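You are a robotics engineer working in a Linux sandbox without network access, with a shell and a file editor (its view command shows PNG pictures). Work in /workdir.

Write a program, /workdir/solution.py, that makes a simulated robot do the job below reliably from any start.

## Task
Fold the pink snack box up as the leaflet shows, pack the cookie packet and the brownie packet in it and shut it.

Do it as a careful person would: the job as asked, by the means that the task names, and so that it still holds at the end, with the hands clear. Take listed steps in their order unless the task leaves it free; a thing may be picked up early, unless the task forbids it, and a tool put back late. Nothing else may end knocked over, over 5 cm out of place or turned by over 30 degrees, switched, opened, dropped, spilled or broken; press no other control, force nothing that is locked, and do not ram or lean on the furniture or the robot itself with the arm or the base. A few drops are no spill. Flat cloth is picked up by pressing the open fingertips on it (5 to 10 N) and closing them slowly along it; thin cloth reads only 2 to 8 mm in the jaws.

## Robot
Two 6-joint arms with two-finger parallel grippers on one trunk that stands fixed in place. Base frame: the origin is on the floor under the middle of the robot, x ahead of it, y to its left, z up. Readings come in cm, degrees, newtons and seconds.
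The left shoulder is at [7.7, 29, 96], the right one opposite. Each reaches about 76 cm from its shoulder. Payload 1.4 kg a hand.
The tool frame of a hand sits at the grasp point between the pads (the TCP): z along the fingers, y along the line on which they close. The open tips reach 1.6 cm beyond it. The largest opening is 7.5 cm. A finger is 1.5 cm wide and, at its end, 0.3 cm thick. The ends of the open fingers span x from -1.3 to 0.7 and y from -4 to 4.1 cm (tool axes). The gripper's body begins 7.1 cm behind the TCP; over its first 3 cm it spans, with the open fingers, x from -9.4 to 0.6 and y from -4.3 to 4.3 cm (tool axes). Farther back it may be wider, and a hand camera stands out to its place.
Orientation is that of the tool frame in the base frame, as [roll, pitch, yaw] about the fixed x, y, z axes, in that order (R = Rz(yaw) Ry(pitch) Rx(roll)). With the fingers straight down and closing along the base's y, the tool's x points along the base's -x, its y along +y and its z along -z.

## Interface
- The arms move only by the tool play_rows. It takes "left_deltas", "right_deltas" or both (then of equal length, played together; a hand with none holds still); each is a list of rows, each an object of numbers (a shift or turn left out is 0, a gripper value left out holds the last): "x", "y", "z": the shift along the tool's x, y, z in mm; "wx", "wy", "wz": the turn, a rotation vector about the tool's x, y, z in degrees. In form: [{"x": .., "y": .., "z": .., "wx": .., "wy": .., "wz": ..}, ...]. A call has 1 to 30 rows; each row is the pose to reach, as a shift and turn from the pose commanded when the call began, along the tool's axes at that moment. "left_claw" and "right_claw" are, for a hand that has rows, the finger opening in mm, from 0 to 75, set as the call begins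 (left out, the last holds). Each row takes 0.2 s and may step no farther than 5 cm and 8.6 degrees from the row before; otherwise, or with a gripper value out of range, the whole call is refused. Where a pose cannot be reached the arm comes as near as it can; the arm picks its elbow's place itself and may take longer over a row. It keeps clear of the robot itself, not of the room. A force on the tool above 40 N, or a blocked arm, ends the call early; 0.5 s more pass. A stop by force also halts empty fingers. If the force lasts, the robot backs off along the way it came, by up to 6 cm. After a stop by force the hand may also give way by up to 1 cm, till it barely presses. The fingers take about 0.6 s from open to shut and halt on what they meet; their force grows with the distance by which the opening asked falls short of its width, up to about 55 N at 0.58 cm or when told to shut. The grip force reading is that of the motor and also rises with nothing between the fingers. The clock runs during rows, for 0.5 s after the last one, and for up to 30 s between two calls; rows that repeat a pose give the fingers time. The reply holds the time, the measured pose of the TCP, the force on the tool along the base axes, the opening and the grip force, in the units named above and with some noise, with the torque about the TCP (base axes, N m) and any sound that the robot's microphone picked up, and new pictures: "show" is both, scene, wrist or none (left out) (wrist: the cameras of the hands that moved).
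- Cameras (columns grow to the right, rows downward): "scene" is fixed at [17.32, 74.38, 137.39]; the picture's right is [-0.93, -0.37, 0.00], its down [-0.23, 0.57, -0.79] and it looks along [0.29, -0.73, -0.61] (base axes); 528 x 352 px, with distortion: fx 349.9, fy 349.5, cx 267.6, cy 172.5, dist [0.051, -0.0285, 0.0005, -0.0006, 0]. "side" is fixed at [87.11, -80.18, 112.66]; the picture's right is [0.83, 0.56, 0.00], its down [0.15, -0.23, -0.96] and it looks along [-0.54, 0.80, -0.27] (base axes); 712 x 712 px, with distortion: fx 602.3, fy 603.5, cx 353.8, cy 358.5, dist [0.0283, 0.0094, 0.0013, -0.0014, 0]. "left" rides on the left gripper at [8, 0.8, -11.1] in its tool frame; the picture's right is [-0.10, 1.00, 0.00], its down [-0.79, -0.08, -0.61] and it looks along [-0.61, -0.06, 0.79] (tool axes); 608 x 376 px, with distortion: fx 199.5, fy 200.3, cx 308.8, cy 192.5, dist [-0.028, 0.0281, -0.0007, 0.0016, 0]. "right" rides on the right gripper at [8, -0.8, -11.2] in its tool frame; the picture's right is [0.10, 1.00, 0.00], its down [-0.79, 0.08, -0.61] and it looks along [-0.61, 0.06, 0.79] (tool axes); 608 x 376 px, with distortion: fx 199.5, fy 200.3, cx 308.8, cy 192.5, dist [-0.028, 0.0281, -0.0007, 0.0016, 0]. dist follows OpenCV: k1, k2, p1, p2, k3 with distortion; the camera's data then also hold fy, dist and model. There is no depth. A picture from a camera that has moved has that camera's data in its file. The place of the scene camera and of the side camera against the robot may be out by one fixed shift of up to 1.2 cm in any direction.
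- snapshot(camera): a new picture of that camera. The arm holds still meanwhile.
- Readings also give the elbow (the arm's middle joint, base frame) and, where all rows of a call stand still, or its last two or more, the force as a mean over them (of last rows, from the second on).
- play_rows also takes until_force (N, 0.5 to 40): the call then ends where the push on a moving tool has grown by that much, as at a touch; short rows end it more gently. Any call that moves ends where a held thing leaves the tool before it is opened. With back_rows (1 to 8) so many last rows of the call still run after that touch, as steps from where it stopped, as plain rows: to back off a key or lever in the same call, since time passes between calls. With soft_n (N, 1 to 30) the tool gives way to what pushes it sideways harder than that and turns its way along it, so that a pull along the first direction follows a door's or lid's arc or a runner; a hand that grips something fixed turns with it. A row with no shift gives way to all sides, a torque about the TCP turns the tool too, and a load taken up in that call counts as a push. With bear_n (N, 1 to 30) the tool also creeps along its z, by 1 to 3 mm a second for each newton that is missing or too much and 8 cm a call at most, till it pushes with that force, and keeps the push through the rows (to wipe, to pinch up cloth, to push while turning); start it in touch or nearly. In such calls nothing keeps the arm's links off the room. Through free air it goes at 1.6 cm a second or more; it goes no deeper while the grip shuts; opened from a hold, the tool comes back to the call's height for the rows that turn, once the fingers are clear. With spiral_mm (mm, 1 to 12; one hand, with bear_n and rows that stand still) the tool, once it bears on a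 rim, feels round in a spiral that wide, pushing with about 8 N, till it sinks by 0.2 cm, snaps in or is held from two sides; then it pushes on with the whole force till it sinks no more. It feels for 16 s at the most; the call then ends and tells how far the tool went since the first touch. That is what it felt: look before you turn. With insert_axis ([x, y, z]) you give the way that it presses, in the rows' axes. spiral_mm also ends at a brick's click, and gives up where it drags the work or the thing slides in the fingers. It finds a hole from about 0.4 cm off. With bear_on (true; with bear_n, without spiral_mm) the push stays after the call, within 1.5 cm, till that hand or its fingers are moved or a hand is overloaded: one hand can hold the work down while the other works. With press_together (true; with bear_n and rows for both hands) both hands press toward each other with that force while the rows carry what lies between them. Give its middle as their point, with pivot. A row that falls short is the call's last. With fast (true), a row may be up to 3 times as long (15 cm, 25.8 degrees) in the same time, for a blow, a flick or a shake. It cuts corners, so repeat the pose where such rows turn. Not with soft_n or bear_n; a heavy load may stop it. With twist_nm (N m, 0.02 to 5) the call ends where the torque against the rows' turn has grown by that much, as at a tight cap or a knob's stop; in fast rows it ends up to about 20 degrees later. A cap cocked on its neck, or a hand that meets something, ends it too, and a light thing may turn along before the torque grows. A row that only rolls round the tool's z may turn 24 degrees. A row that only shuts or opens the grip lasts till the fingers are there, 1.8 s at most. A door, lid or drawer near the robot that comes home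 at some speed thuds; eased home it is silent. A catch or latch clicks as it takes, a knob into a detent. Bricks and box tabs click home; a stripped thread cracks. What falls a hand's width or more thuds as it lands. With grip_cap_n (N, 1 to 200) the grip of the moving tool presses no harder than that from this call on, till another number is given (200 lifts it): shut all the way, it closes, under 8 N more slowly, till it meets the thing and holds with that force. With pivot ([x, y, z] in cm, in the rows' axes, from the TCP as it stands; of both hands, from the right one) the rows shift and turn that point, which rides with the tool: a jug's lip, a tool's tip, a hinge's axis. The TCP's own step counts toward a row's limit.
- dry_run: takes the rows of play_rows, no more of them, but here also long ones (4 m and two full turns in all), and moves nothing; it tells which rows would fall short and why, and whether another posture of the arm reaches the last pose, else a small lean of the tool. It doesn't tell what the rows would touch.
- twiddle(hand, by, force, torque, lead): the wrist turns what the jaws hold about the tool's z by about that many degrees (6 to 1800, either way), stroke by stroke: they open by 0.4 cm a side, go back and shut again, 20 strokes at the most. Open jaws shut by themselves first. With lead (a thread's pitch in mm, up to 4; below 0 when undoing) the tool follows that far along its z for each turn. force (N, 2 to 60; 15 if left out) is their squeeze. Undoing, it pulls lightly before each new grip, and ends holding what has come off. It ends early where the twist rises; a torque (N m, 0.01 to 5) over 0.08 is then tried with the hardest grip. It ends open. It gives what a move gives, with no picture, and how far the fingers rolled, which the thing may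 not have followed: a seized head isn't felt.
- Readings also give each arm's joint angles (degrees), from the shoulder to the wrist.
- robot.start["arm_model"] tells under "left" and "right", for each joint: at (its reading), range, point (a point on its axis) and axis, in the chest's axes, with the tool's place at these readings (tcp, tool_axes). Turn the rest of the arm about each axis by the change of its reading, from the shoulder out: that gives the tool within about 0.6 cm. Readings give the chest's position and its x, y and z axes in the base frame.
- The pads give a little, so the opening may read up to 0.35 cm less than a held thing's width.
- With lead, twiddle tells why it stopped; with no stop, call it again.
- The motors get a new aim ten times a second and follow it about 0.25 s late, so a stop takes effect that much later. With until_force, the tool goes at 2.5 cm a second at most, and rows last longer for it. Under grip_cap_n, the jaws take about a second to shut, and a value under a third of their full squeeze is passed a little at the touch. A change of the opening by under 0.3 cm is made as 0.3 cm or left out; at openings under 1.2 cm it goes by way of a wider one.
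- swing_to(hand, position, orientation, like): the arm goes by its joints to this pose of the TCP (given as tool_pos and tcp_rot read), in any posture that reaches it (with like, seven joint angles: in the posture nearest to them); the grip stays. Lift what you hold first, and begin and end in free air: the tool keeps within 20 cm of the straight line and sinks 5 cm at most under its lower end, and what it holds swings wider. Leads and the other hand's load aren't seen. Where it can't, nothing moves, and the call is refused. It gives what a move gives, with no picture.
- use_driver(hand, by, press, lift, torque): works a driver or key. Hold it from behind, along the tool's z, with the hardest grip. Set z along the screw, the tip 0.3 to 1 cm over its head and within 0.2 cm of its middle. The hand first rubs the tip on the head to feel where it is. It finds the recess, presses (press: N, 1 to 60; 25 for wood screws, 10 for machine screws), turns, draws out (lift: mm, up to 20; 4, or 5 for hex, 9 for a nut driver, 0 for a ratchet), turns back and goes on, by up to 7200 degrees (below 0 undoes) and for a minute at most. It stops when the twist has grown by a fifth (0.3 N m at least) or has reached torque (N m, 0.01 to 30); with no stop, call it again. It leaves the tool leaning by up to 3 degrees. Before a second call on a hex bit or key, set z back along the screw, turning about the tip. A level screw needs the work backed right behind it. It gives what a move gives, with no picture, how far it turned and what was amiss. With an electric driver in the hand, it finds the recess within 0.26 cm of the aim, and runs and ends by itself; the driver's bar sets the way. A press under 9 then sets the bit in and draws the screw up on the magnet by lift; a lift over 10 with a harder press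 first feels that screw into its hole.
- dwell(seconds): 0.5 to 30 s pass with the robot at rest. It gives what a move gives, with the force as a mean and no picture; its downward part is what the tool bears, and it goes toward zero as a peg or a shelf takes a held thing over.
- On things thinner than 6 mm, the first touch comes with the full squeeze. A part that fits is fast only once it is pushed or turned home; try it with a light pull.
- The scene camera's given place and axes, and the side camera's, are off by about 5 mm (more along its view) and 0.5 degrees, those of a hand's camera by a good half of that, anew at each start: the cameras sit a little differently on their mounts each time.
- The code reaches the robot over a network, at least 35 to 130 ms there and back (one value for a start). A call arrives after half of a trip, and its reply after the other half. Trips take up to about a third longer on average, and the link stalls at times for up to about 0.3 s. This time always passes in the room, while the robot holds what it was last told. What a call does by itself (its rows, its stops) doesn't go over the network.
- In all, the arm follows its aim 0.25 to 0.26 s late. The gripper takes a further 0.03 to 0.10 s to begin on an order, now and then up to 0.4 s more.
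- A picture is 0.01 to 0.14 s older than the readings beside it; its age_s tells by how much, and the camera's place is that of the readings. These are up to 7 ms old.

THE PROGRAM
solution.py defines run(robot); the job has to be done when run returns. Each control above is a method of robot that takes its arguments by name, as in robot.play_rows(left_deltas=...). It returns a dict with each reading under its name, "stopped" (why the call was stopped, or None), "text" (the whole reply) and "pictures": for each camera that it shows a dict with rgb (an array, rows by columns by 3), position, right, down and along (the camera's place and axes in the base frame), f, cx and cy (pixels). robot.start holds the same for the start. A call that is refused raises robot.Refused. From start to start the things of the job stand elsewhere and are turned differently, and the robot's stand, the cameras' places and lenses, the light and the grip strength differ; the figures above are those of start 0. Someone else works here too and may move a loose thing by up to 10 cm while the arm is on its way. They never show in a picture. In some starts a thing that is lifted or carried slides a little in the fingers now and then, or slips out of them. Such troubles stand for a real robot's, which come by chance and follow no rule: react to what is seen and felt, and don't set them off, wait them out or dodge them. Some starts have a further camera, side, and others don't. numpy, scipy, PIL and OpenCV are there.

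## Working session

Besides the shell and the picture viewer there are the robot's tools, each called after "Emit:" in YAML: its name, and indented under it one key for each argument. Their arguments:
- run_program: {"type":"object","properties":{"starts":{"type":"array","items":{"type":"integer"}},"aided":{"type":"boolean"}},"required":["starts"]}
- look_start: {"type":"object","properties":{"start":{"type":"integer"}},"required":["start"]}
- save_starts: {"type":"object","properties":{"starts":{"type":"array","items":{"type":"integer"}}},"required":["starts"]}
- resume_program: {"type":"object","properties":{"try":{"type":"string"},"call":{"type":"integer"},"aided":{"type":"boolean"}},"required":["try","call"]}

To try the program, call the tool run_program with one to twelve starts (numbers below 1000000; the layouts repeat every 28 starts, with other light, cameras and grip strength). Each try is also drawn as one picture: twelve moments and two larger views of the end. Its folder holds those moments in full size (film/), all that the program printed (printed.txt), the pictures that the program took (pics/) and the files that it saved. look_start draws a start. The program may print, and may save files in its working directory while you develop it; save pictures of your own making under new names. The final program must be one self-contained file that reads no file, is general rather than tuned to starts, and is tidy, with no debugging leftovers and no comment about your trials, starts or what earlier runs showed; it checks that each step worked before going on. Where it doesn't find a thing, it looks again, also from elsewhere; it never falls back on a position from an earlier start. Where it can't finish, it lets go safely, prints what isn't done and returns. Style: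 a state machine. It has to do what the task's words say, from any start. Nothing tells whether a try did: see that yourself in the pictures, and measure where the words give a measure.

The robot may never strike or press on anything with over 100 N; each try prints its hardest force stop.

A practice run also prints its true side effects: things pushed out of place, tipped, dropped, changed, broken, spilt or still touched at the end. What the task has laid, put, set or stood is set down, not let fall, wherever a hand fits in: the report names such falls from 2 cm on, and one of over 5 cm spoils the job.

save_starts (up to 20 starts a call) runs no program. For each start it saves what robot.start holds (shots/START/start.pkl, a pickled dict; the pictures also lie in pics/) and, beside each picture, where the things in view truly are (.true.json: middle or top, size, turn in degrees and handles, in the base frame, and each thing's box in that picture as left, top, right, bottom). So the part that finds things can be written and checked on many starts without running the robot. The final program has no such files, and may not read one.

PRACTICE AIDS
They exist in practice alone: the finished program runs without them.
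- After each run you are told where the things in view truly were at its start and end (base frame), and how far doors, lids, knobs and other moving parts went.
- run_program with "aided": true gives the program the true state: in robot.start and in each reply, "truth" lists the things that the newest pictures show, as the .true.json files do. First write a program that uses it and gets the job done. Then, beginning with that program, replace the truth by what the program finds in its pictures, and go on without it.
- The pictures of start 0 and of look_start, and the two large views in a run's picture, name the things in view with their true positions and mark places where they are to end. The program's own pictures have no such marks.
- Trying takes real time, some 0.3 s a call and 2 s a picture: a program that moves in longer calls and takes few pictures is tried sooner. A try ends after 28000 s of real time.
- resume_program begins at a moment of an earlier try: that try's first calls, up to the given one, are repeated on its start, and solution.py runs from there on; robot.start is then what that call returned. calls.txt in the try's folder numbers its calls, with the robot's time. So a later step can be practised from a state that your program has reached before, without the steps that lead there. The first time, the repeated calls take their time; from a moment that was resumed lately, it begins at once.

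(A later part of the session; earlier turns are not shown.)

```bash
cd /workdir && sed -n 1,400p src/job.py
```

```text
# ---------------------------------------------------------------- choosing poses
ORIGIN = np.zeros(3)
OUTLINE_POINTS = RIM_POINT[(RIM_JOINED < 0) & ~RIM_SLOT][::3]
CREASE = 0.85    # N cm that a centimetre of crease resists with


def heading(azimuth, dip):
    return np.array([cos(dip) * cos(azimuth), cos(dip) * sin(azimuth), -sin(dip)])


def hands(azimuths, dips, roll=30):
    """Tool axes with the fingers pointing each of these ways, at every roll."""
    return [aim(heading(a, d), heading(a, d - 90)) @ rot(UP, r) for a in azimuths for d in dips for r in range(0, 360, roll)]


def placed(point, R, at=TIP, force=ORIGIN):
    """The step with these axes that has this point of the tool at that point."""
    return Step(pose(R, point - R @ at), force, at)


def lowest(R):
    """The part of the shut fingertips that meets a level surface first."""
    x, y = np.clip(-R[2, :2] / 0.15, -1, 1)
    return np.array([0.75 * x - 0.05, 0.3 * y, 1.6])


def against(frames, push, angle, R):
    """The step at which a finger, its tip behind the push's point, just touches the panels' outside."""
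    *point, force = (value(angle) if callable(value) else value for value in (*push.point, push.force))
    ks = [NAMES.index(n) for n in push.panels]
    F, balls = frames[ks[0]], hand_balls(push.opening)[:FINGER_BALLS]
    finger = -math.copysign(1, R[:, 1] @ F[:3, 2])
    step = placed(apply(F, (*point, 0)), R, TIP + (0, finger * push.opening / 2, 0), F[:3, 2] * force)
    balls = balls[balls[:, 1] * finger > 0] if push.opening else balls
    P = apply(inv(F) @ step.T, balls[:, :3])
    beside = np.maximum((P[:, :2] @ FENCES[ks, :, :2].transpose(0, 2, 1) + FENCES[ks, None, :, 2]).max(-1).min(0), 0)
    over = beside < balls[:, 3]
    return step.moved(-F[:3, 2] * (P[over, 2] + np.sqrt(balls[over, 3] ** 2 - beside[over] ** 2)).max())


def between(keys, values, at):
    """The tool axes at this place between the keys."""
    k = np.interp(at, keys, np.arange(len(keys)))
    i = min(int(k), len(keys) - 2)
    return blend(pose(values[i]), pose(values[i + 1]), k - i)[:3, :3]


def cheapest(costs, links):
    """The cheapest way to pick one of each layer, and what it costs."""
    total, before = costs[0], []
    for cost, link in zip(costs[1:], links):
        ways = total[:, None] + link
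        total = cost + ways.min(0)
        before.append(ways.argmin(0))
    chain = [int(total.argmin())]
    for best in before[::-1]:
        chain.insert(0, int(best[chain[0]]))
    return chain, total.min()


def span(a, b, size):
    return np.linspace(a, b, max(2, math.ceil(abs(b - a) / size) + 1))


def ramp(angles, values):
    return lambda angle: np.interp(angle, angles, values)


# What is pushed, where, the box's state at each angle, and how hard. With an opening, the panel lies between the
# fingers. Sway lists other angles that the back wall may take meanwhile.
Push = collections.namedtuple('Push', 'panels point state force opening sway', defaults=[0.0, ()])
# A flap that is rolled over: where along its crease, the hand's tilt along it, the camera's side and the first lean.
Roll = collections.namedtuple('Roll', 'flap place tilt camera lean')


# ---------------------------------------------------------------- the job
class Job:
    def __init__(self, robot):
        self.rig = Rig(robot)
        self.world = self.rig.world
        self.grips, self.snacks, self.bends, self.views = {}, {}, {}, []

    def step(self, point, R, at=TIP, force=ORIGIN):
        """A step given in the box's frame."""
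        B = self.world.box()
        return placed(apply(B, point), B[:3, :3] @ R, np.asarray(at, float), B[:3, :3] @ force)

    def imagine(self, place=None, tip=None, **angles):
        """The estimate as it would be with the box placed, tipped or folded otherwise."""
        x = self.world.x.copy()
        if place is not None:
            x[World.PLACE] = place
        if tip is not None:
            x[World.TIP] = tip
        for name, angle in angles.items():
            x[self.world.index(name)] = angle
        return x

    def frames(self, **changes):
        return self.world.frames(self.imagine(**changes))

    def level(self):
        """The axes of the box as it would stand flat on the table."""
        return rot(UP, self.world.x[World.PLACE][2])

    def choose(self, side, options, other=None):
        """Of options (cost, poses, result) the result with the least cost and trouble, and that sum."""
        other = self.rig.arms[OTHER[side]].balls() if other is None else other
        strain = self.rig.arms[side].strain
        bounded = [(cost + max(strain(T) for T, *_ in poses), cost, poses, result) for cost, poses, result in options]
        best, least = None, np.inf
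        for bound, cost, poses, result in sorted(bounded, key=lambda option: option[0]):
            if bound >= least:
                break
            worst = 0.0
            for T, opening, frames, *near in poses:
                worst = max(worst, self.rig.trouble(side, T, opening, frames, *near or [other]))
                if cost + worst >= least:
                    break
            else:
                best, least = result, cost + worst
                chosen = poses  #D
        explain(self, side, least, chosen, other)  #D
        return best, least

    def plan_push(self, side, push, keys, first=None):
        """Tool axes for a push at these angles, so that the arm has room all the way and turns little."""
        arm, other, level = self.rig.arms[side], self.rig.arms[OTHER[side]].balls(), self.level()
        lids, on_lid = [self.frames(back=a) for a in push.sway], CARRIES[NAMES.index('lid')][:, None, None]
        trouble = lambda step, frames: self.rig.trouble(side, step.T, push.opening, [frames] + [np.where(on_lid, F, frames) for F in lids], other)
        layers, costs, joints = [], [], []
        for angle in keys:
            frames, options = self.world.frames(push.state(angle)), []
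            normal = frames[NAMES.index(push.panels[0])][:3, 2]
            for R in [first] if first is not None and not layers else PUSH_AXES:
                _, across, facing = normal @ level @ R
                if facing > -0.5 and (abs(across) > 0.65 or not push.opening) or R is first:
                    step = against(frames, push, angle, level @ R)
                    cost = (max(-facing - (0.2 if push.opening else 0.1), facing - 0.75 - 0.25 * abs(normal[2]), 0) / 0.4) ** 2
                    cost += step.force @ step.force * (1 - facing ** 2) / 40
                    options.append((arm.strain(step.T), cost, step, R, np.sign(across) * push.opening))
            options.sort(key=lambda option: option[0])
            options = options[:max(20, sum(option[0] < 1.5 for option in options))]
            entering = not layers and not push.opening
            costs.append(np.array([cost + max(trouble(step, frames), entering and trouble(step.back(ENTRY), frames))
                                   for _, cost, step, _, _ in options]))
            joints.append([(*solve_arm(side, step.T)[0] * (1, 1, 1, 1, 1, 0.7), 100 * finger) for _, _, step, _, finger in options])
            layers.append([option[3] for option in options])
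        links, tried = [(cdist(a, b) / 70) ** 2 for a, b in zip(joints, joints[1:])], {}
        for _ in range(150):
            chain, total = cheapest(costs, links)
            axes = [layer[i] for layer, i in zip(layers, chain)]
            new = [link for link in zip(itertools.count(), chain, chain[1:]) if link not in tried]
            for k, i, j in new:
                worst = max(trouble(self.push_step(push, a, between(keys, axes, a)), self.world.frames(push.state(a)))
                            for a in np.linspace(keys[k], keys[k + 1], 5)[1:-1])
                tried[k, i, j] = extra = max(2 * worst - costs[k][i] - costs[k + 1][j], 0)
                links[k][i, j] += extra
                if extra > 1:
                    links[k] += 0.1 * extra * np.outer(*(np.exp(-(cdist(q, [q[n]])[:, 0] / 40) ** 2) for q, n in zip(joints[k:], (i, j))))
            if not new:
                break
        explain(self, side, total, [(self.push_step(push, a, between(keys, axes, a)).T, push.opening, self.world.frames(push.state(a))) for a in span(keys[0], keys[-1], 7)], other)  #D
        return axes

    def push_step(self, push, angle, axes, loaded=False):
        step = against(self.world.frames(push.state(angle)), push, angle, self.level() @ axes)
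        return step if loaded else step.pushing(ORIGIN)

    def pusher(self, side, push, keys, first=None):
        """A function that gives the steps of this push from one angle to another; only a rising one bears its force."""
        axes = self.plan_push(side, push, keys, first)
        return lambda a, b: [self.push_step(push, c, between(keys, axes, c), b > a) for c in span(a, b, 7)]

    def wait(self, seconds):
        for part in np.diff(span(0, seconds, 30)):
            self.rig.take(self.rig.robot.dwell(seconds=max(float(part), 0.5)))

    def look(self, *cameras, otherwise=()):
        fit, self.views = self.rig.look(*cameras, otherwise=otherwise)
        report(self.rig, fit, self.views)  #D
        return fit

    def vantage(self, side, X):
        """Bring this hand's camera to where it sees these points well."""
        rig, frames = self.rig, self.world.frames()
        arm, other = rig.arms[side], rig.arms[OTHER[side]].balls()
        middle, lens, options = X.mean(0), self.world.lens[side][:3, 3], []
        now = solve_arm(side, arm.goal.T)[0]
        for R in hands(range(0, 360, 45), (80, 62, 45), 45):
            eye = middle - R @ (-0.25, 0, 0.97) * 23
            T = pose(R, eye - R @ lens)
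            if arm.strain(T) < 0.5:
                seen = (first_hit(frames, eye, X)[1] > 0.96) & ~hidden(other, eye, X)
                turn = np.linalg.norm((solve_arm(side, T)[0] - now) * SWEEP)
                options.append((3 * (1 - seen.mean()) + (turn / 60) ** 2 + R[2, 2] + 1, [(T, arm.opening, frames)], T))
        if options:
            rig.travel(side, self.choose(side, options)[0])

    def survey(self, side, names, otherwise=()):
        """Look at these panels from where they show well."""
        mine = np.isin(RIM_PANEL, [NAMES.index(n) for n in names])
        F = self.world.frames()[RIM_PANEL[mine]]
        self.vantage(side, np.einsum('nij,nj->ni', F[:, :3, :3], RIM_POINT[mine])[::3] + F[::3, :3, 3])
        return self.look(side, otherwise=otherwise)

    # ------------------------------------------------------------ holding
    def press(self, side, step, force, above=2.5):
        """Hold the card down with the shut fingertips."""
        self.rig.travel(side, step.moved(above * UP), 0)
        self.rig.settle(side, 0.25)
        self.rig.move({side: [step.moved(0.2 * UP).pushing(-1.5 * UP), step.pushing(-force * UP)]}, speed=3.5)
        brief(self.rig, side, 'press')  #D

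    def unpress(self, side):
        free = self.rig.arms[side].goal.pushing(ORIGIN)
        self.rig.move({side: [free, free.moved(2.5 * UP)]}, speed=6)

    def shut_on(self, side, name, force=200):
        """Shut the fingers on this panel; tells whether they have it."""
        self.rig.move({}, claws={side: 0}, rest=2, grip_cap_n=force)
        brief(self.rig, side, 'shut')  #D
        if self.rig.arms[side].opening > 0.1:
            self.grips[side] = name
        return side in self.grips

    def grip_pose(self, side):
        return inv(self.world.frames()[NAMES.index(self.grips[side])]) @ self.rig.arms[side].pose()

    def carry(self, states, speed=5.0, turn=25.0):
        """Take the panels that the hands grip through these states of the box."""
        frames, grips = [self.world.frames(x) for x in states], {side: self.grip_pose(side) for side in self.grips}
        self.rig.move({side: [Step(F[NAMES.index(self.grips[side])] @ G, at=ORIGIN) for F in frames] for side, G in grips.items()}, speed, turn)
        self.world.suppose(states[-1])
        for side in grips: brief(self.rig, side, 'carried')  #D

    def let_go(self, *sides, opening=2.5, back=5.5):
        self.rig.insist({}, claws=dict.fromkeys(sides, opening), grip_cap_n=200)
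        self.rig.insist({side: self.rig.arms[side].goal.back(back) for side in sides}, speed=6)
        for side in sides:
            self.grips.pop(side, None)

    # ------------------------------------------------------------ the first grip
    def begin(self):
        dev_begin(self.rig)  #D
        t = truth_of(self.rig.robot.start) if not REAL else {k: v for e in self.rig.robot.log for k, v in truth_of(e).items()}  #D
        self.snacks = {n: pose(rot(UP, t[n + ' packet']['yaw']), t[n + ' packet']['centre']) for n in SNACKS}  #D
        self.mind_snacks()
        a, b = (complex(*T[:2, 3]) for T in self.snacks.values())
        self.board = (a + b) / 2, (a - b) / abs(a - b)
        xs = apply(self.world.box(), OUTLINE_POINTS)[:, 0]
        self.depth = xs.min(), xs.max()
        return 'lift_ear'

    def park(self, *sides):
        for side in sides:
            if np.linalg.norm(self.rig.arms[side].goal.T[:3, 3] - PARK[side][:3, 3]) > 1:
                self.rig.travel(side, PARK[side])

    def ear_step(self, ear, axes, angle, inside=0.0, below=0.0, force=ORIGIN):
        """The step with the outer finger's face at the end of this ear; the force is along and across the ear."""
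        s = SIGN[ear[-1]]
        along, across = np.array([s * cos(angle), 0, sin(angle)]), np.array([-s * sin(angle), 0, cos(angle)])
        point = (s * 8.5, -8.3, 0) + 5.7 * along - (s * inside, 0, below)
        at = (lowest(axes)[0], np.sign(axes[0, 1] * s) * EAR_OPENING / 2, 1.6)
        return self.step(point, axes, at, -force[0] * along + force[1] * across)

    def plan_ear(self):
        """The ear, the hand and its axes, and the other hand's press, with which the first fold is easiest."""
        plans, flat = [], self.world.frames()
        for ear, side in itertools.product(('ear_fL', 'ear_fR'), BASE):
            s, options = SIGN[ear[-1]], []
            for tilt, camera in itertools.product((0, -10, 10, -20, 20, -30, 30), (-1, 1)):
                axes = rot((0, s, 0), 7) @ aim((0, sin(tilt), -cos(tilt)), (0, camera, 0))
                steps = [self.ear_step(ear, axes, a, below=b) for a, b in ((0, -0.2), (100, 1.5), (100, -2))]
                options.append(((tilt / 30) ** 2, [(p.T, EAR_OPENING, flat) for p in steps], (axes, steps)))
            (axes, steps), cost = self.choose(side, options, FAR_AWAY)
            plans.append((cost + 0.6 * (ear != 'ear_fL') + 0.3 * (side == 'right'), ear, side, axes, steps))
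        best, least = None, np.inf
        for cost, ear, side, axes, steps in sorted(plans, key=lambda plan: plan[0]):
            if cost >= least:
                break
            holder, options = OTHER[side], []
            for u, v in itertools.product((2, 5.5), (0, 4.5, 8)):
                point = apply(self.world.box(), (-SIGN[ear[-1]] * u, v - 8.3, CARD))
                way = math.degrees(math.atan2(*(point - BASE[holder])[1::-1]))
                for R in hands((way - 40, way, way + 40), (78, 68, 58, 48), 45):
                    step = placed(point, R, lowest(R))
                    options.append((((1 + R[2, 2]) / 0.3) ** 2 + 0.04 * v + 0.02 * u, [(step.pushing(-12 * UP), 0, flat)], (step, v)))
            (step, v), more = self.choose(holder, options, np.vstack([arm_balls(side, p.T, EAR_OPENING) for p in steps]))
            if cost + more < least:
                best, least = (ear, side, axes, step, 10 + 0.6 * v), cost + more
        print('plan_ear', best[:2], round(least, 2), best[2][:, 2], 'holder', apply(inv(self.world.box()) @ best[3].T, TIP), best[3].T[:3, 2])  #D
        return best

    def lift_ear(self):
        """One hand holds the blank down. The other lifts an ear by friction on its end and bends it up as a handle."""
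        rig = self.rig
        ear, side, axes, hold, force = self.plan_ear()
        at = functools.partial(self.ear_step, ear, axes)
        self.park(OTHER[side])
        rig.travel(side, at(0, -0.5, -7), EAR_OPENING)
        self.press(OTHER[side], hold, force)
        rig.move({side: at(0, -0.5, -2.5)}, speed=6)
        self.world.loosen(0.2, 0.7)
        self.look(side)
        rig.move({side: at(0, -0.5, -0.9)}, speed=3)
        rig.settle(side)
        low = rig.touch(side, at(0, -0.5))
        brief(rig, side, f'touch {low:.2f}')  #D
        rig.move({side: [at(0, 0, low, (2.0, -1.5)), at(0, 0, low, (3.5, -0.5))]}, speed=2, rest=2)
        brief(rig, side, 'push')  #D
        rig.move({side: [at(a, 0, low, (3.5 - a / 40, min(0.9, a / 14))) for a in range(3, 52, 4)]}, speed=2, rest=3)
        brief(rig, side, 'lift')  #D
        rig.move({side: [at(40, -0.6, low), at(25, -1.0, low), at(22, -0.9, low + 1.4)]}, speed=4)
        brief(rig, side, 'off')  #D
        rig.move({side: at(22, 0, low + 1.4, (2.5, 0))}, speed=2, rest=2)
        rig.move({side: [at(a, 0, low + 1.4, (max(3.3 - a / 25, 0), 0.9)) for a in range(26, 103, 4)]}, speed=3, rest=10)
        brief(rig, side, 'stand')  #D
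        rig.move({side: [at(a, 0, low + 1.4) for a in (85, 70, 55)] + [at(45, -0.8, 0), at(45, -0.8, -5)]}, speed=7)
        self.unpress(OTHER[side])
        self.world.expect(8.0, **{ear: 55})
        self.world.loosen(0.3, 1.5)
        self.look(side)
        self.park(OTHER[side])
        return 'place_blank'

    # ------------------------------------------------------------ moving the blank
    def crowding(self, places):
        """For each of these places, how far the card would reach into the snack board or out of the room it came in."""
        F = (inv(self.world.box()) @ self.world.frames())[RIM_PANEL[::4]]
        P = np.einsum('nij,nj->ni', F[:, :3, :3], RIM_POINT[::4]) + F[:, :3, 3]
        P = P[P[:, 2] < 3.5] @ (1, 1j, 0)
        turn, middle = np.exp(1j * np.radians(places[:, 2:])), places[:, :2] @ (1, 1j)
        P = P * turn + middle[:, None]
        Q = (P - self.board[0]) / self.board[1]
        board = np.maximum(np.abs(Q.real) - 8.5, np.abs(Q.imag) - 7).min(1)
        base = (OUTLINE[0] @ (1, 1j) * turn).real.min(1) + middle.real
        return np.maximum.reduce([1.2 - board, P.real.max(1) - self.depth[1] - 0.5, self.depth[0] - base, 0 * base])

    def way_to(self, wanted):
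        """Places that lead from where the box lies to the free place nearest to the wanted one."""
        now = self.world.x[World.PLACE]
        goals = grid(np.arange(30, 50), np.arange(-4, 34), np.arange(-110, -79, 5))
        goals[:, 2] += 360 * np.round((now[2] - goals[:, 2]) / 360)
        wish = (((goals - wanted) / (4, 10, np.inf)) ** 2).sum(1) + (((goals[:, 2] - wanted[2] + 180) % 360 - 180) / 12) ** 2
        goal = goals[(wish + 5 * self.crowding(goals)).argmin()]
        shifts, way = grid(np.arange(-12, 13), np.arange(-12, 13), [0]), []
        for s in span(0, 1, 1 / max(np.abs((goal - now) / (3, 3, 8)).max(), 1))[1:]:
            places = now + s * (goal - now) + shifts
            way.append(places[(np.linalg.norm(shifts, axis=1) + 4 * self.crowding(places)).argmin()])
        return way

    def pinches(self, name, depths, places, leans):
        """Ways to take a panel by its faces, as tool poses in the panel's frame."""
        k = NAMES.index(name)
        out = cross(AXIS[k], UP) * -1
        for r, v, lean, camera in itertools.product(depths, places, leans, (-1, 1)):
            z = -cos(lean) * out - sin(lean) * np.abs(AXIS[k])
            yield pose(aim(z, camera * cross(UP, z)), PIVOT[k] + r * out + v * np.abs(AXIS[k])), r, v, lean

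    def take(self, side, name, G, depth=3.0):
        """Bring the open fingers so deep round this panel and shut them."""
        rig = self.rig
        step = lambda: Step(self.world.frames()[NAMES.index(name)] @ G, at=ORIGIN)
        rig.travel(side, step().back(depth + 3), PINCH_OPENING)
        self.look(side)
        rig.move({side: step().back(depth + 0.5)}, speed=5)
        rig.settle(side, 0.2)
        rig.move({side: step()}, speed=4)
        brief(rig, side, 'round')  #D
        held = self.shut_on(side, name)
        self.world.loosen(0.4, 2)
        self.world.expect(5.0, **{name: self.world.angle(name)})
        self.look(side)
        return held

    def flat_place(self):
        """Where the box would lie with its front crease set down."""
        crease = apply(self.world.box(), (0, -HALF_Y, 0)) + HALF_Y * self.level()[:, 1]
        return np.array([*crease[:2], self.world.x[World.PLACE][2]])

    def tipped(self, place, tip, front, back=2.0):
        """The base tipped up about the front crease, or about the front wall's free edge where that is lower."""
        raised = max(tip - front, 0)
        shift = (HALF_Y * (cos(tip) - 1) + WALL * (cos(raised) - 1)) * np.array([-sin(place[2]), cos(place[2]), 0])
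        return self.imagine(place + shift, (tip, 0, HALF_Y * sin(tip) + WALL * sin(raised)), front=front, back=back)

    def place_blank(self):
        """Drag the blank by its ear to the working place; take the ear so that it can also raise the front wall."""
        way = self.way_to((42, 6, -95))
        drag = [self.imagine(place) for place in way]
        ends = [(drag[:n], 4 + 6 * (1 - n / len(drag))) for n in sorted({math.ceil(len(drag) * s / 6) for s in range(1, 7)})]
        plans = []
        for ear, side in itertools.product(('ear_fL', 'ear_fR'), BASE):
            if self.world.angle(ear) < 35:
                continue
            k, options, now = NAMES.index(ear), [], self.world.frames()
```

```bash
cd /workdir && sed -n 400,780p src/job.py
```

```text
            k, options, now = NAMES.index(ear), [], self.world.frames()
            tasks = [(states, cost, False) for states, cost in ends]
            if (ear, side) == ('ear_fL', 'left'):
                tasks.append((drag + [self.tipped(way[-1], LIFT_TIP, -SAG)], 0, True))
            for (states, cost, raising), upright in itertools.product(tasks, (85, 65)):
                for x in states:
                    x[self.world.index(ear)] = upright
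                frames = [self.world.frames(x) for x in states[::-1][:3] + states[:-3:2]]
                for G, r, _, _ in self.pinches(ear, (4.3,), (-8.9,), range(-40, 31, 7)):
                    poses = [(F[k] @ G, 0.3, F) for F in frames] + [(now[k] @ G, PINCH_OPENING, now), (now[k] @ G @ pose(None, (0, 0, -6)), 0, now)]
                    options.append((cost + (85 - upright) / 100, poses, (ear, side, G, upright, raising, min(len(states), len(way)))))
            plans.append(self.choose(side, options, FAR_AWAY))
        (ear, side, G, upright, raising, count), cost = min(plans, key=lambda plan: plan[1])
        print('place', ear, side, G[:3, 2], upright, raising, count, len(way), round(cost, 2), way[-1], self.crowding(np.array(way)).max().round(1))  #D
        self.park(OTHER[side])
        if not self.take(side, ear, G):
            return None
        self.carry([self.imagine(**{ear: a}) for a in span(self.world.angle(ear), upright, 10)])
        self.carry([self.imagine(place) for place in way[:count]], speed=7)
        self.world.loosen(0.5, 2)
        self.look(side)
        if raising:
            return 'prop_lid'
        self.carry([self.imagine(**{ear: a}) for a in span(upright, 62, 10)])
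        self.let_go(side)
        self.world.expect(6.0, **{ear: 60})
        self.world.loosen(0.5, 2)
        self.look(side)
        return 'lift_ear' if count == len(way) and self.world.angle('ear_fL') < 35 else 'place_blank'

    # ------------------------------------------------------------ front and back wall
    @staticmethod
    def fork(state, force):
        """The push of the right hand's open fingers round the lid's wing."""
        return Push(('wingR', 'lid'), (8.4, 18.5), state, force, 7.0)

    def prop_lid(self):
        """Tip the blank up by its ear, put a finger of the right hand under the lid and set the blank down on it."""
        rig, place = self.rig, self.flat_place()
        under = self.fork(lambda a: self.tipped(place, a, 0, 0), 0)
        both = self.fork(lambda a: self.imagine(place, ORIGIN, back=max(a, 2 * LOW_TIP)) if a > 0 else
                         self.tipped(place, *[max(-a, LOW_TIP)] * 2), 1.2)
        self.fork_axes = self.plan_push('right', both, (-80, -45, -LOW_TIP, 60, FORK_BEND))[2]
        prop = self.push_step(under, PROP_TIP, self.fork_axes)
        rig.travel('right', prop.moved(self.level() @ (6.5, 0, 0)), under.opening)
        self.carry([self.tipped(place, a, -SAG, -2) for a in span(0, LIFT_TIP, 6)])
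        rig.move({'right': prop}, speed=5)
        brief(rig, 'right', 'under')  #D
        self.carry([self.tipped(place, PROP_TIP, 0)])
        self.carry([self.imagine(ear_fL=a) for a in span(self.world.angle('ear_fL'), 60, 8)])
        self.let_go('left')
        self.world.suppose(self.tipped(place, PROP_TIP - 1, -1), self.tipped(place, PROP_TIP + 2, -1))
        self.world.expect(6.0, ear_fL=58)
        self.world.expect(1.5, front=-1, back=1)
        self.world.loosen(0.5, 2, 2)
        self.survey('left', ('front', 'base'), [self.tipped(place, 0, 0, 0)])
        return 'raise_front' if self.world.x[World.TIP][0] > PROP_TIP / 2 else None

    def raise_front(self):
        """With the front wall held flat, raise the rest of the blank nearly upright, so that their crease takes the bend."""
        rig, place, options = self.rig, self.flat_place(), []
        tilt = self.fork(lambda a: self.tipped(place, a, a, min(a / 8, 5)), 0.8)
        for u, top in itertools.product((-3, 0, 3), (88, 78, 68)):
            frames = self.world.frames(tilt.state(top)), self.world.frames()
            for R in hands((30, 50, 70, 90, 110), (75, 65, 55, 45), 30):
                step = placed(apply(frames[0][1], (u, -8.6, CARD)), self.level() @ R, lowest(R))
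                poses = [(step.pushing(-11 * UP), 0, frames[0]), (step.moved(3 * UP), 0, frames[1])]
                options.append(((88 - top) / 20 + (R[2, 2] + 1) * 2, poses, (step, top)))
        (step, top), _ = self.choose('left', options)
        self.press('left', step, 11, 3.5)
        push = self.pusher('right', tilt, span(PROP_TIP, top, 30), self.fork_axes)
        rig.move({'right': push(PROP_TIP + 2, top)}, speed=8, rest=6)
        brief(rig, 'right', f'tipped {top}')  #D
        rig.move({'right': push(top, PROP_TIP + 4)}, speed=9)
        free = rig.arms['left'].goal.pushing(ORIGIN)
        rig.move({'left': [free, free.moved(self.level() @ (0, 0.4, 2.0))]}, speed=1.5)
        rig.move({'left': free.moved(self.level() @ (0, 1.5, 6.0)), 'right': self.push_step(tilt, LOW_TIP, self.fork_axes)}, speed=5)
        self.world.suppose(self.tipped(place, LOW_TIP, 0.47 * top), self.tipped(place, LOW_TIP + 3, 0.47 * top))
        self.world.expect(6.0, front=0.47 * top)
        self.world.loosen(0.7, 2.5, 1.5)
        self.survey('left', ('front', 'base'), [self.tipped(place, 0, 0.47 * top, 0)])
        return 'raise_back'

    def hold_down(self, side, points, states, force, above=2.5):
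        """Press on the best of these points of the flat card, clear of the box in all these states."""
        frames, options = [self.world.frames(x) for x in states], []
        for (n, point), R in itertools.product(enumerate(points), hands((-20, 0, 20, 45, 70, 90), (80, 70, 60, 50), 30)):
            step = placed(apply(frames[0][0], (*point, CARD)), self.level() @ R, lowest(R))
            options.append(((R[2, 2] + 1) * 4 + 0.4 * n, [(step.pushing(-force * UP), 0, F) for F in frames], step))
        self.press(side, self.choose(side, options)[0], force, above)

    def raise_back(self):
        """With the base held down, raise the lid and the back wall."""
        rig, place = self.rig, self.flat_place()
        lift = self.fork(lambda a: self.imagine(tip=ORIGIN, back=a, lid=0, wingR=0), 1.5)
        self.hold_down('left', ((-4.5, -0.5), (-3, -0.5), (-5, -2)), [self.imagine(place, ORIGIN, back=FORK_BEND + 3)], 12, 3)
        self.world.suppose(self.imagine(place))
        self.world.level()
        self.world.expect(4.0, back=1.5 * LOW_TIP)
        self.world.expect(2.0, lid=3, wingR=3)
        self.world.loosen(0.4, 1.5)
        self.look('left')
        push = self.pusher('right', lift, (2 * LOW_TIP, 55, 90, FORK_BEND), self.fork_axes)
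        rig.move({'right': push(2 * LOW_TIP, FORK_BEND)}, speed=7)
        self.wait(5)
        brief(rig, 'right', 'forked')  #D
        rig.move({'right': push(FORK_BEND, 58)}, speed=8)
        rig.move({'right': rig.arms['right'].goal.moved(self.level() @ (6.5, 0, 1.5))}, speed=8)
        self.world.expect(6.0, back=62)
        self.world.expect(2.5, lid=1, wingR=0)
        self.world.loosen(0.5, 3)
        self.unpress('left')
        self.survey('left', ('base', 'back', 'ear_bL'), [self.imagine(back=0)])
        return 'set_back' if self.world.angle('back') > 45 else None

    def set_back(self):
        """Push the lid far over the base, so that the back wall springs back to upright."""
        rig, first = self.rig, self.world.angle('back') - 7
        self.hold_down('left', ((-12, 1.5), (-15.5, 1.5), (-17.5, 1.5)), [self.imagine(back=a) for a in (BACK_BEND, 125, 100)], 14)
        down = Push(('back', 'lid', 'wingR', 'ear_bR'), (5.5, ramp((first + 5, 118), (18.5, 10.0))),
                    lambda a: self.imagine(back=a, lid=0), ramp((70, 100, 118, 135, 150), (0.5, 1.8, 4.5, 7, 13)))
        push = self.pusher('right', down, span(first, BACK_BEND, 38))
        start = push(first, first)[0]
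        rig.travel('right', start.back(ENTRY), 0)
        rig.move({'right': start}, speed=7)
        rig.move({'right': push(first, 125)}, speed=6)  #D
        brief(rig, 'right', 'half')  #D
        rig.move({'right': push(125, BACK_BEND)}, speed=4)
        self.wait(9)
        brief(rig, 'right', 'held')  #D
        rig.move({'right': push(BACK_BEND, 80)}, speed=8)
        self.world.expect(7.0, back=90)
        self.world.expect(3.0, lid=2, ear_bL=-8, ear_bR=-8)
        self.world.loosen(0.5, 3)
        self.survey('right', ('front', 'back', 'ear_bR'), [self.imagine(back=first + 7)])
        return 'take_front' if self.world.angle('back') > 72 else None

    def hold(self, side, force=7.0):
        """Press the gripped box onto the table."""
        self.rig.move({side: self.rig.arms[side].goal.pushing(-force * UP)})

    def plan_grip(self, side, name, places, states, opening, other=None):
        """The best of the ways to take this wall from above, given states that the box is to go through."""
        k, options = NAMES.index(name), []
        frames = [self.world.frames(x) for x in states]
        for G, _, v, lean in self.pinches(name, (4.0,), places, [SIDE[side] * a for a in (15, 25, 35, 45)]):
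            poses = [(F[k] @ G, opening, F) for F in frames] + [(frames[0][k] @ G @ pose(None, (0, 0, -5)), opening, frames[0])]
            options.append((((abs(lean) - 35) / 25) ** 2 + 0.1 * (5 - abs(v)), poses, G))
        return self.choose(side, options, other)[0]

    def take_front(self):
        """With the base held down, the right hand pushes the front wall upright with one finger and shuts on it."""
        rig, rest = self.rig, self.world.angle('front')
        upright = self.imagine(front=90)
        G = self.plan_grip('right', 'front', (4, 5), [upright], SCOOP_OPENING)
        top = Step(self.world.frames(upright)[NAMES.index('front')] @ G, at=ORIGIN)

        def scoop(a, before=0.0, force=0.0):
            shift = (0, SCOOP_OPENING / 2 - WALL * cos(a) - CARD / 2 - before, min(WALL * sin(a) - 4.0, 0))
            return top.moved(self.level() @ shift).pushing(self.level() @ (0, force * sin(a), force * cos(a)))
        rig.travel('right', scoop(rest, 1.2).back(6.5), SCOOP_OPENING)
        self.look('right')
        top = Step(self.frames(front=90)[NAMES.index('front')] @ G, at=ORIGIN)
        rest = self.world.angle('front')
        rig.move({'right': scoop(rest, 1.0)}, speed=5)
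        rig.move({'right': [scoop(a, 0, 3.0) for a in span(rest, 65, 5)]}, speed=3)
        brief(rig, 'right', 'scooped')  #D
        if not self.shut_on('right', 'front'):
            return None
        rig.move({'right': top})
        self.unpress('left')
        self.world.expect(3.0, front=90)
        self.world.loosen(0.4, 1.5)
        self.look('left', 'right')
        return 'fold_ears'

    # ------------------------------------------------------------ ears and side walls
    def shift_box(self, holder):
        """Slide the held box to where the other hand works best."""
        self.park(OTHER[holder])
        way = self.way_to((44, 0, -90))
        print('shift to', way[-1])  #D
        self.hold(holder, 0)
        self.carry([self.imagine(place) for place in way], speed=7)
        self.hold(holder)
        self.world.loosen(0.5, 2)
        self.look(holder)

    def fold_ear(self, side, ear, top, seconds):
        """Sweep an ear round far beyond square, so that it springs back to square."""
        rig, s = self.rig, SIGN[ear[-1]]
        push = Push((ear,), (s * 12.8, 8.3 * (1 if 'b' in ear else -1)), lambda a: self.imagine(**{ear: a}), 1.2, sway=(81, 92))
        first = self.world.angle(ear) - 15
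        steps = self.pusher(side, push, span(first, top, 45))
        rig.travel(side, steps(first, first)[0].back(ENTRY), 0)
        self.look(side)
        rig.move({side: steps(first, first)[0]}, speed=6)
        rig.move({side: steps(first, top)}, speed=6, turn=40)
        brief(rig, side, 'swept')  #D
        self.wait(seconds)
        rig.move({side: steps(top, 70)}, speed=7, turn=40)
        self.world.expect(8.0, **{ear: 92})
        if 'b' in ear:
            self.world.expect(6.0, back=72)
        self.world.loosen(0.3, 1)
        self.survey(side, (ear,))
        brief(rig, side, 'rest')  #D

    def fold_ears(self):
        """While one hand holds the front wall, the other folds in the two ears on its side."""
        holder = next(iter(self.grips))
        side = OTHER[holder]
        if holder == 'right':
            self.shift_box(holder)
        for ear in ('ear_b', 'ear_f'):
            self.fold_ear(side, ear + side[0].upper(), 158, 4)
            if self.world.angle(ear + side[0].upper()) < 78:
                return None
        return 'hand_over' if side == 'left' else 'square_back'

    def hand_over(self):
        G = self.plan_grip('left', 'front', (-3, -4, -5), [self.world.x, self.rolled(1)], PINCH_OPENING)
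        if not self.take('left', 'front', G):
            return None
        self.hold('right', 0)
        self.let_go('right')
        self.hold('left')
        return 'fold_ears'

    def square_back(self):
        """Folding the ears leaves the back wall leaning out; push it upright again."""
        rig, first = self.rig, self.world.angle('back') - 6
        lean = Push(('lid', 'wingR'), (6.0, 17.5), lambda a: self.imagine(back=a, lid=0), ramp((80, 95), (0.4, 1.0)))
        push = self.pusher('right', lean, (first, 95))
        start = push(first, first)[0]
        rig.travel('right', start.back(ENTRY), 0)
        rig.move({'right': start}, speed=8)
        rig.move({'right': push(first, 95)}, speed=6, rest=5)
        brief(rig, 'right', 'squared')  #D
        rig.move({'right': push(95, 76)}, speed=4)
        brief(rig, 'right', 'left')  #D
        self.world.expect(2.5, back=86, lid=1)
        return 'fold_side'

    def rolled(self, s):
        """The box rolled about its other side's crease, so that the flap on this side is off the table."""
        other = {'outer' + ('L' if s > 0 else 'R'): ROLL} if self.world.angle('outer' + ('L' if s > 0 else 'R')) < 45 else {}
        return self.imagine(tip=(0, -s * ROLL, HALF_X * sin(ROLL)), **other)

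    def bent(self, name, angle):
        """The estimate with this flap bent so far; an inner wall shares the bend with its wall's top."""
        if name.startswith('inner'):
            top = min(0.75 * angle, 25 + 0.4 * angle, 65)
            return self.imagine(**{'outer' + name[-1]: 90, 'top' + name[-1]: top, name: angle - top})
        return self.imagine(**{name: angle})

    def roll_axes(self, roll, lean):
        """The tool axes that straddle a flap's crease, in the frame of the panel that carries it."""
        k = NAMES.index(roll.flap)
        along, out = np.abs(AXIS[k]), -cross(AXIS[k], UP)
        return rot(AXIS[k], -lean) @ aim(sin(roll.tilt) * along - cos(roll.tilt) * out, roll.camera * along)

    def rolling(self, roll, angle, force=0.0):
        """The step and opening at which one fingertip bends a flap so far while the other is behind its wall."""
        k, frames = NAMES.index(roll.flap), self.world.frames(self.bent(roll.flap, angle))
        inner = roll.flap.startswith('inner')
        wall, flap = frames[NAMES.index('outer' + roll.flap[-1] if inner else 'lid')], frames[k]
        point = PIVOT[k] + roll.place * np.abs(AXIS[k]) - (3.8 if inner else 3.0) * cross(AXIS[k], UP)
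        tip = apply(flap, point - (CARD / 2 + 0.45 * max(cos(angle), 0)) * UP)
        opening = max(apply(inv(wall), tip)[2], 0) + np.interp(angle, (100, 140, 180), (1.0, 0.3, 0.05))
        R = self.roll_axes(roll, np.interp(angle, (0, 80), (roll.lean, 0)))
        at = np.array([0, np.sign(R[2, 1]) * opening / 2, 1.6])
        return placed(tip, wall[:3, :3] @ R, at, force * flap[:3, 2]), opening

    def roll_poses(self, roll, angles, force):
        return [(*self.rolling(roll, a, force), self.world.frames(self.bent(roll.flap, a))) for a in angles]

    def roll_over(self, rolls, angles, force, lift=0.0):
        """Roll flaps over their creases and squeeze them against the panels that carry them."""
        rig = self.rig
        for angle in angles:
            steps, openings = zip(*(self.rolling(roll, angle, force) for roll in rolls.values()))
            rig.insist(dict(zip(rolls, steps)), claws=dict(zip(rolls, openings)), speed=4, rest=0)
            for side in rolls: brief(rig, side, f'roll {angle}')  #D
        steps = {side: self.rolling(roll, 180)[0].moved(lift * UP) for side, roll in rolls.items()}
        rig.insist(steps, claws=dict.fromkeys(rolls, 0), speed=1.5, rest=3, grip_cap_n=20)
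        for side in rolls: brief(rig, side, 'shut')  #D

    def fold_side(self):
        """Push a side flap upright, roll its inner wall over the ears and squeeze it home."""
        rig, holder = self.rig, next(iter(self.grips))
        side = OTHER[holder]
        s, S = SIDE[side], side[0].upper()
        outer, inner = 'outer' + S, 'inner' + S
        flap = Push((inner,), (s * 18.4, 0), lambda a: self.imagine(**{outer: a}), 1.4)

        def raising(roll, lean, a, loaded=False):
            R = rot((0, -s, 0), 90) @ self.roll_axes(roll, np.interp(a, (20, 90), (lean, roll.lean)))
            return self.push_step(flap._replace(point=(s * 18.4, roll.place)), a, R, loaded)
        options = []
        for tilt, v, lean in itertools.product((22, 30, 38), (0, -1), (50, 40, 32)):
            roll = Roll(inner, v, tilt, -1, 22)
            poses = self.roll_poses(roll, (0, 50, 110, 175), 3.5) + [(raising(roll, lean, a).T, 0, self.frames(**{outer: a})) for a in (20, 55)]
            options.append((tilt / 100 - 0.1 * v + (50 - lean) / 40, poses, (roll, lean)))
        (roll, lean), _ = self.choose(side, options)
        print('side', roll, lean)  #D
        under = lambda: raising(roll, lean, 20)
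        rig.travel(side, under().moved(self.level() @ (s * 3.5, 0, 0)).back(4), 0)
        self.look(side)
        flat = self.world.x.copy()
        self.hold(holder, 0)
        start = under()
        self.carry([self.rolled(s)])
        rig.move({side: [start.moved(self.level() @ (s * 3.5, 0, 0)), start]}, speed=5)
        brief(rig, side, 'under')  #D
        self.carry([flat])
        self.hold(holder, 8)
        rig.move({side: [raising(roll, lean, a, True) for a in span(20, 88, 7)]}, speed=6)
        brief(rig, side, 'outer')  #D
        if REAL and _last.get('B', 90) < 76: return None  #D
        rig.clicks = 0
        self.roll_over({side: roll}, WALL_KEYS, 3.3, 0.7)
        self.world.suppose(self.bent(inner, 180))
        self.grips[side] = outer
        self.home = rig.arms[side].goal.pushing(ORIGIN)
        return 'lock_side'

    def lock_side(self):
        """Squeeze the inner wall home and draw it down, so that its tabs click into their slots."""
        rig, (holder, side) = self.rig, self.grips
        home, S = self.home, side[0].upper()

        def squeeze(path, force, opening=0):
            rig.insist({side: path}, claws={side: opening}, speed=2, rest=3, grip_cap_n=force)
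            brief(rig, side, f'lock {force}')  #D
        for attempt, (grip, pull) in enumerate(((6, 11), (10, 16), (4, 9))):
            if attempt:
                squeeze(home.moved(-0.9 * UP), 25)
                squeeze(home, 25, 1.8)
            if rig.clicks < 2:
                squeeze(home, 200 if rig.arms[side].opening > 1.1 else 25)
            if rig.clicks < 2:
                squeeze([home.pushing(-3 * UP), home.moved(-0.7 * UP).pushing(-pull * UP)], grip)
            if rig.clicks >= 2:
                break
        squeeze(home.moved(-0.7 * UP), 30)
        if rig.clicks < 2:
            return None
        squeeze(home.moved(-0.5 * UP), 200, 2.6)
        self.world.expect(0.2, **{n + S: angle for n, angle in LOCKED.items()})
        self.world.expect(2.0 if side == 'right' else 0.2, front=88.5, back=88.5)
        self.world.loosen(0.4, 1.5)
        if side == 'left':
            self.let_go(side, back=7)
        else:
            squeeze(home, 200)
        self.hold(holder, 0)
        self.let_go(holder, back=7)
        if side == 'left':
            return 'take_snack'
        self.hold(side)
        return 'fold_side'

    # ------------------------------------------------------------ packing
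    def mind_snacks(self, *others):
        """Keep the arms clear of the packets, but for these."""
        self.rig.things = np.vstack([NO_BALLS] + [carried(T, SNACK_BALLS) for n, T in self.snacks.items() if n not in others])

    def in_box(self, name):
        return inv(self.world.box()) @ self.snacks[name]

    def packed(self, name):
        """Whether this packet lies in one half of the box."""
        T = self.in_box(name)
        return 1.9 < abs(T[0, 3]) < 5.8 and abs(T[1, 3]) < 2.5 and abs(T[1, 1]) > 0.92

    def lying(self, T):
        """This pose of a packet at the height of what it lies on."""
        x, y, _ = np.abs(apply(inv(self.world.box()), T[:3, 3]))
        on_board = (complex(*T[:2, 3]) - self.board[0]) / self.board[1]
        floor = CARD if x < HALF_X and y < HALF_Y else BOARD * (abs(on_board.real) < 8.5 and abs(on_board.imag) < 7)
```

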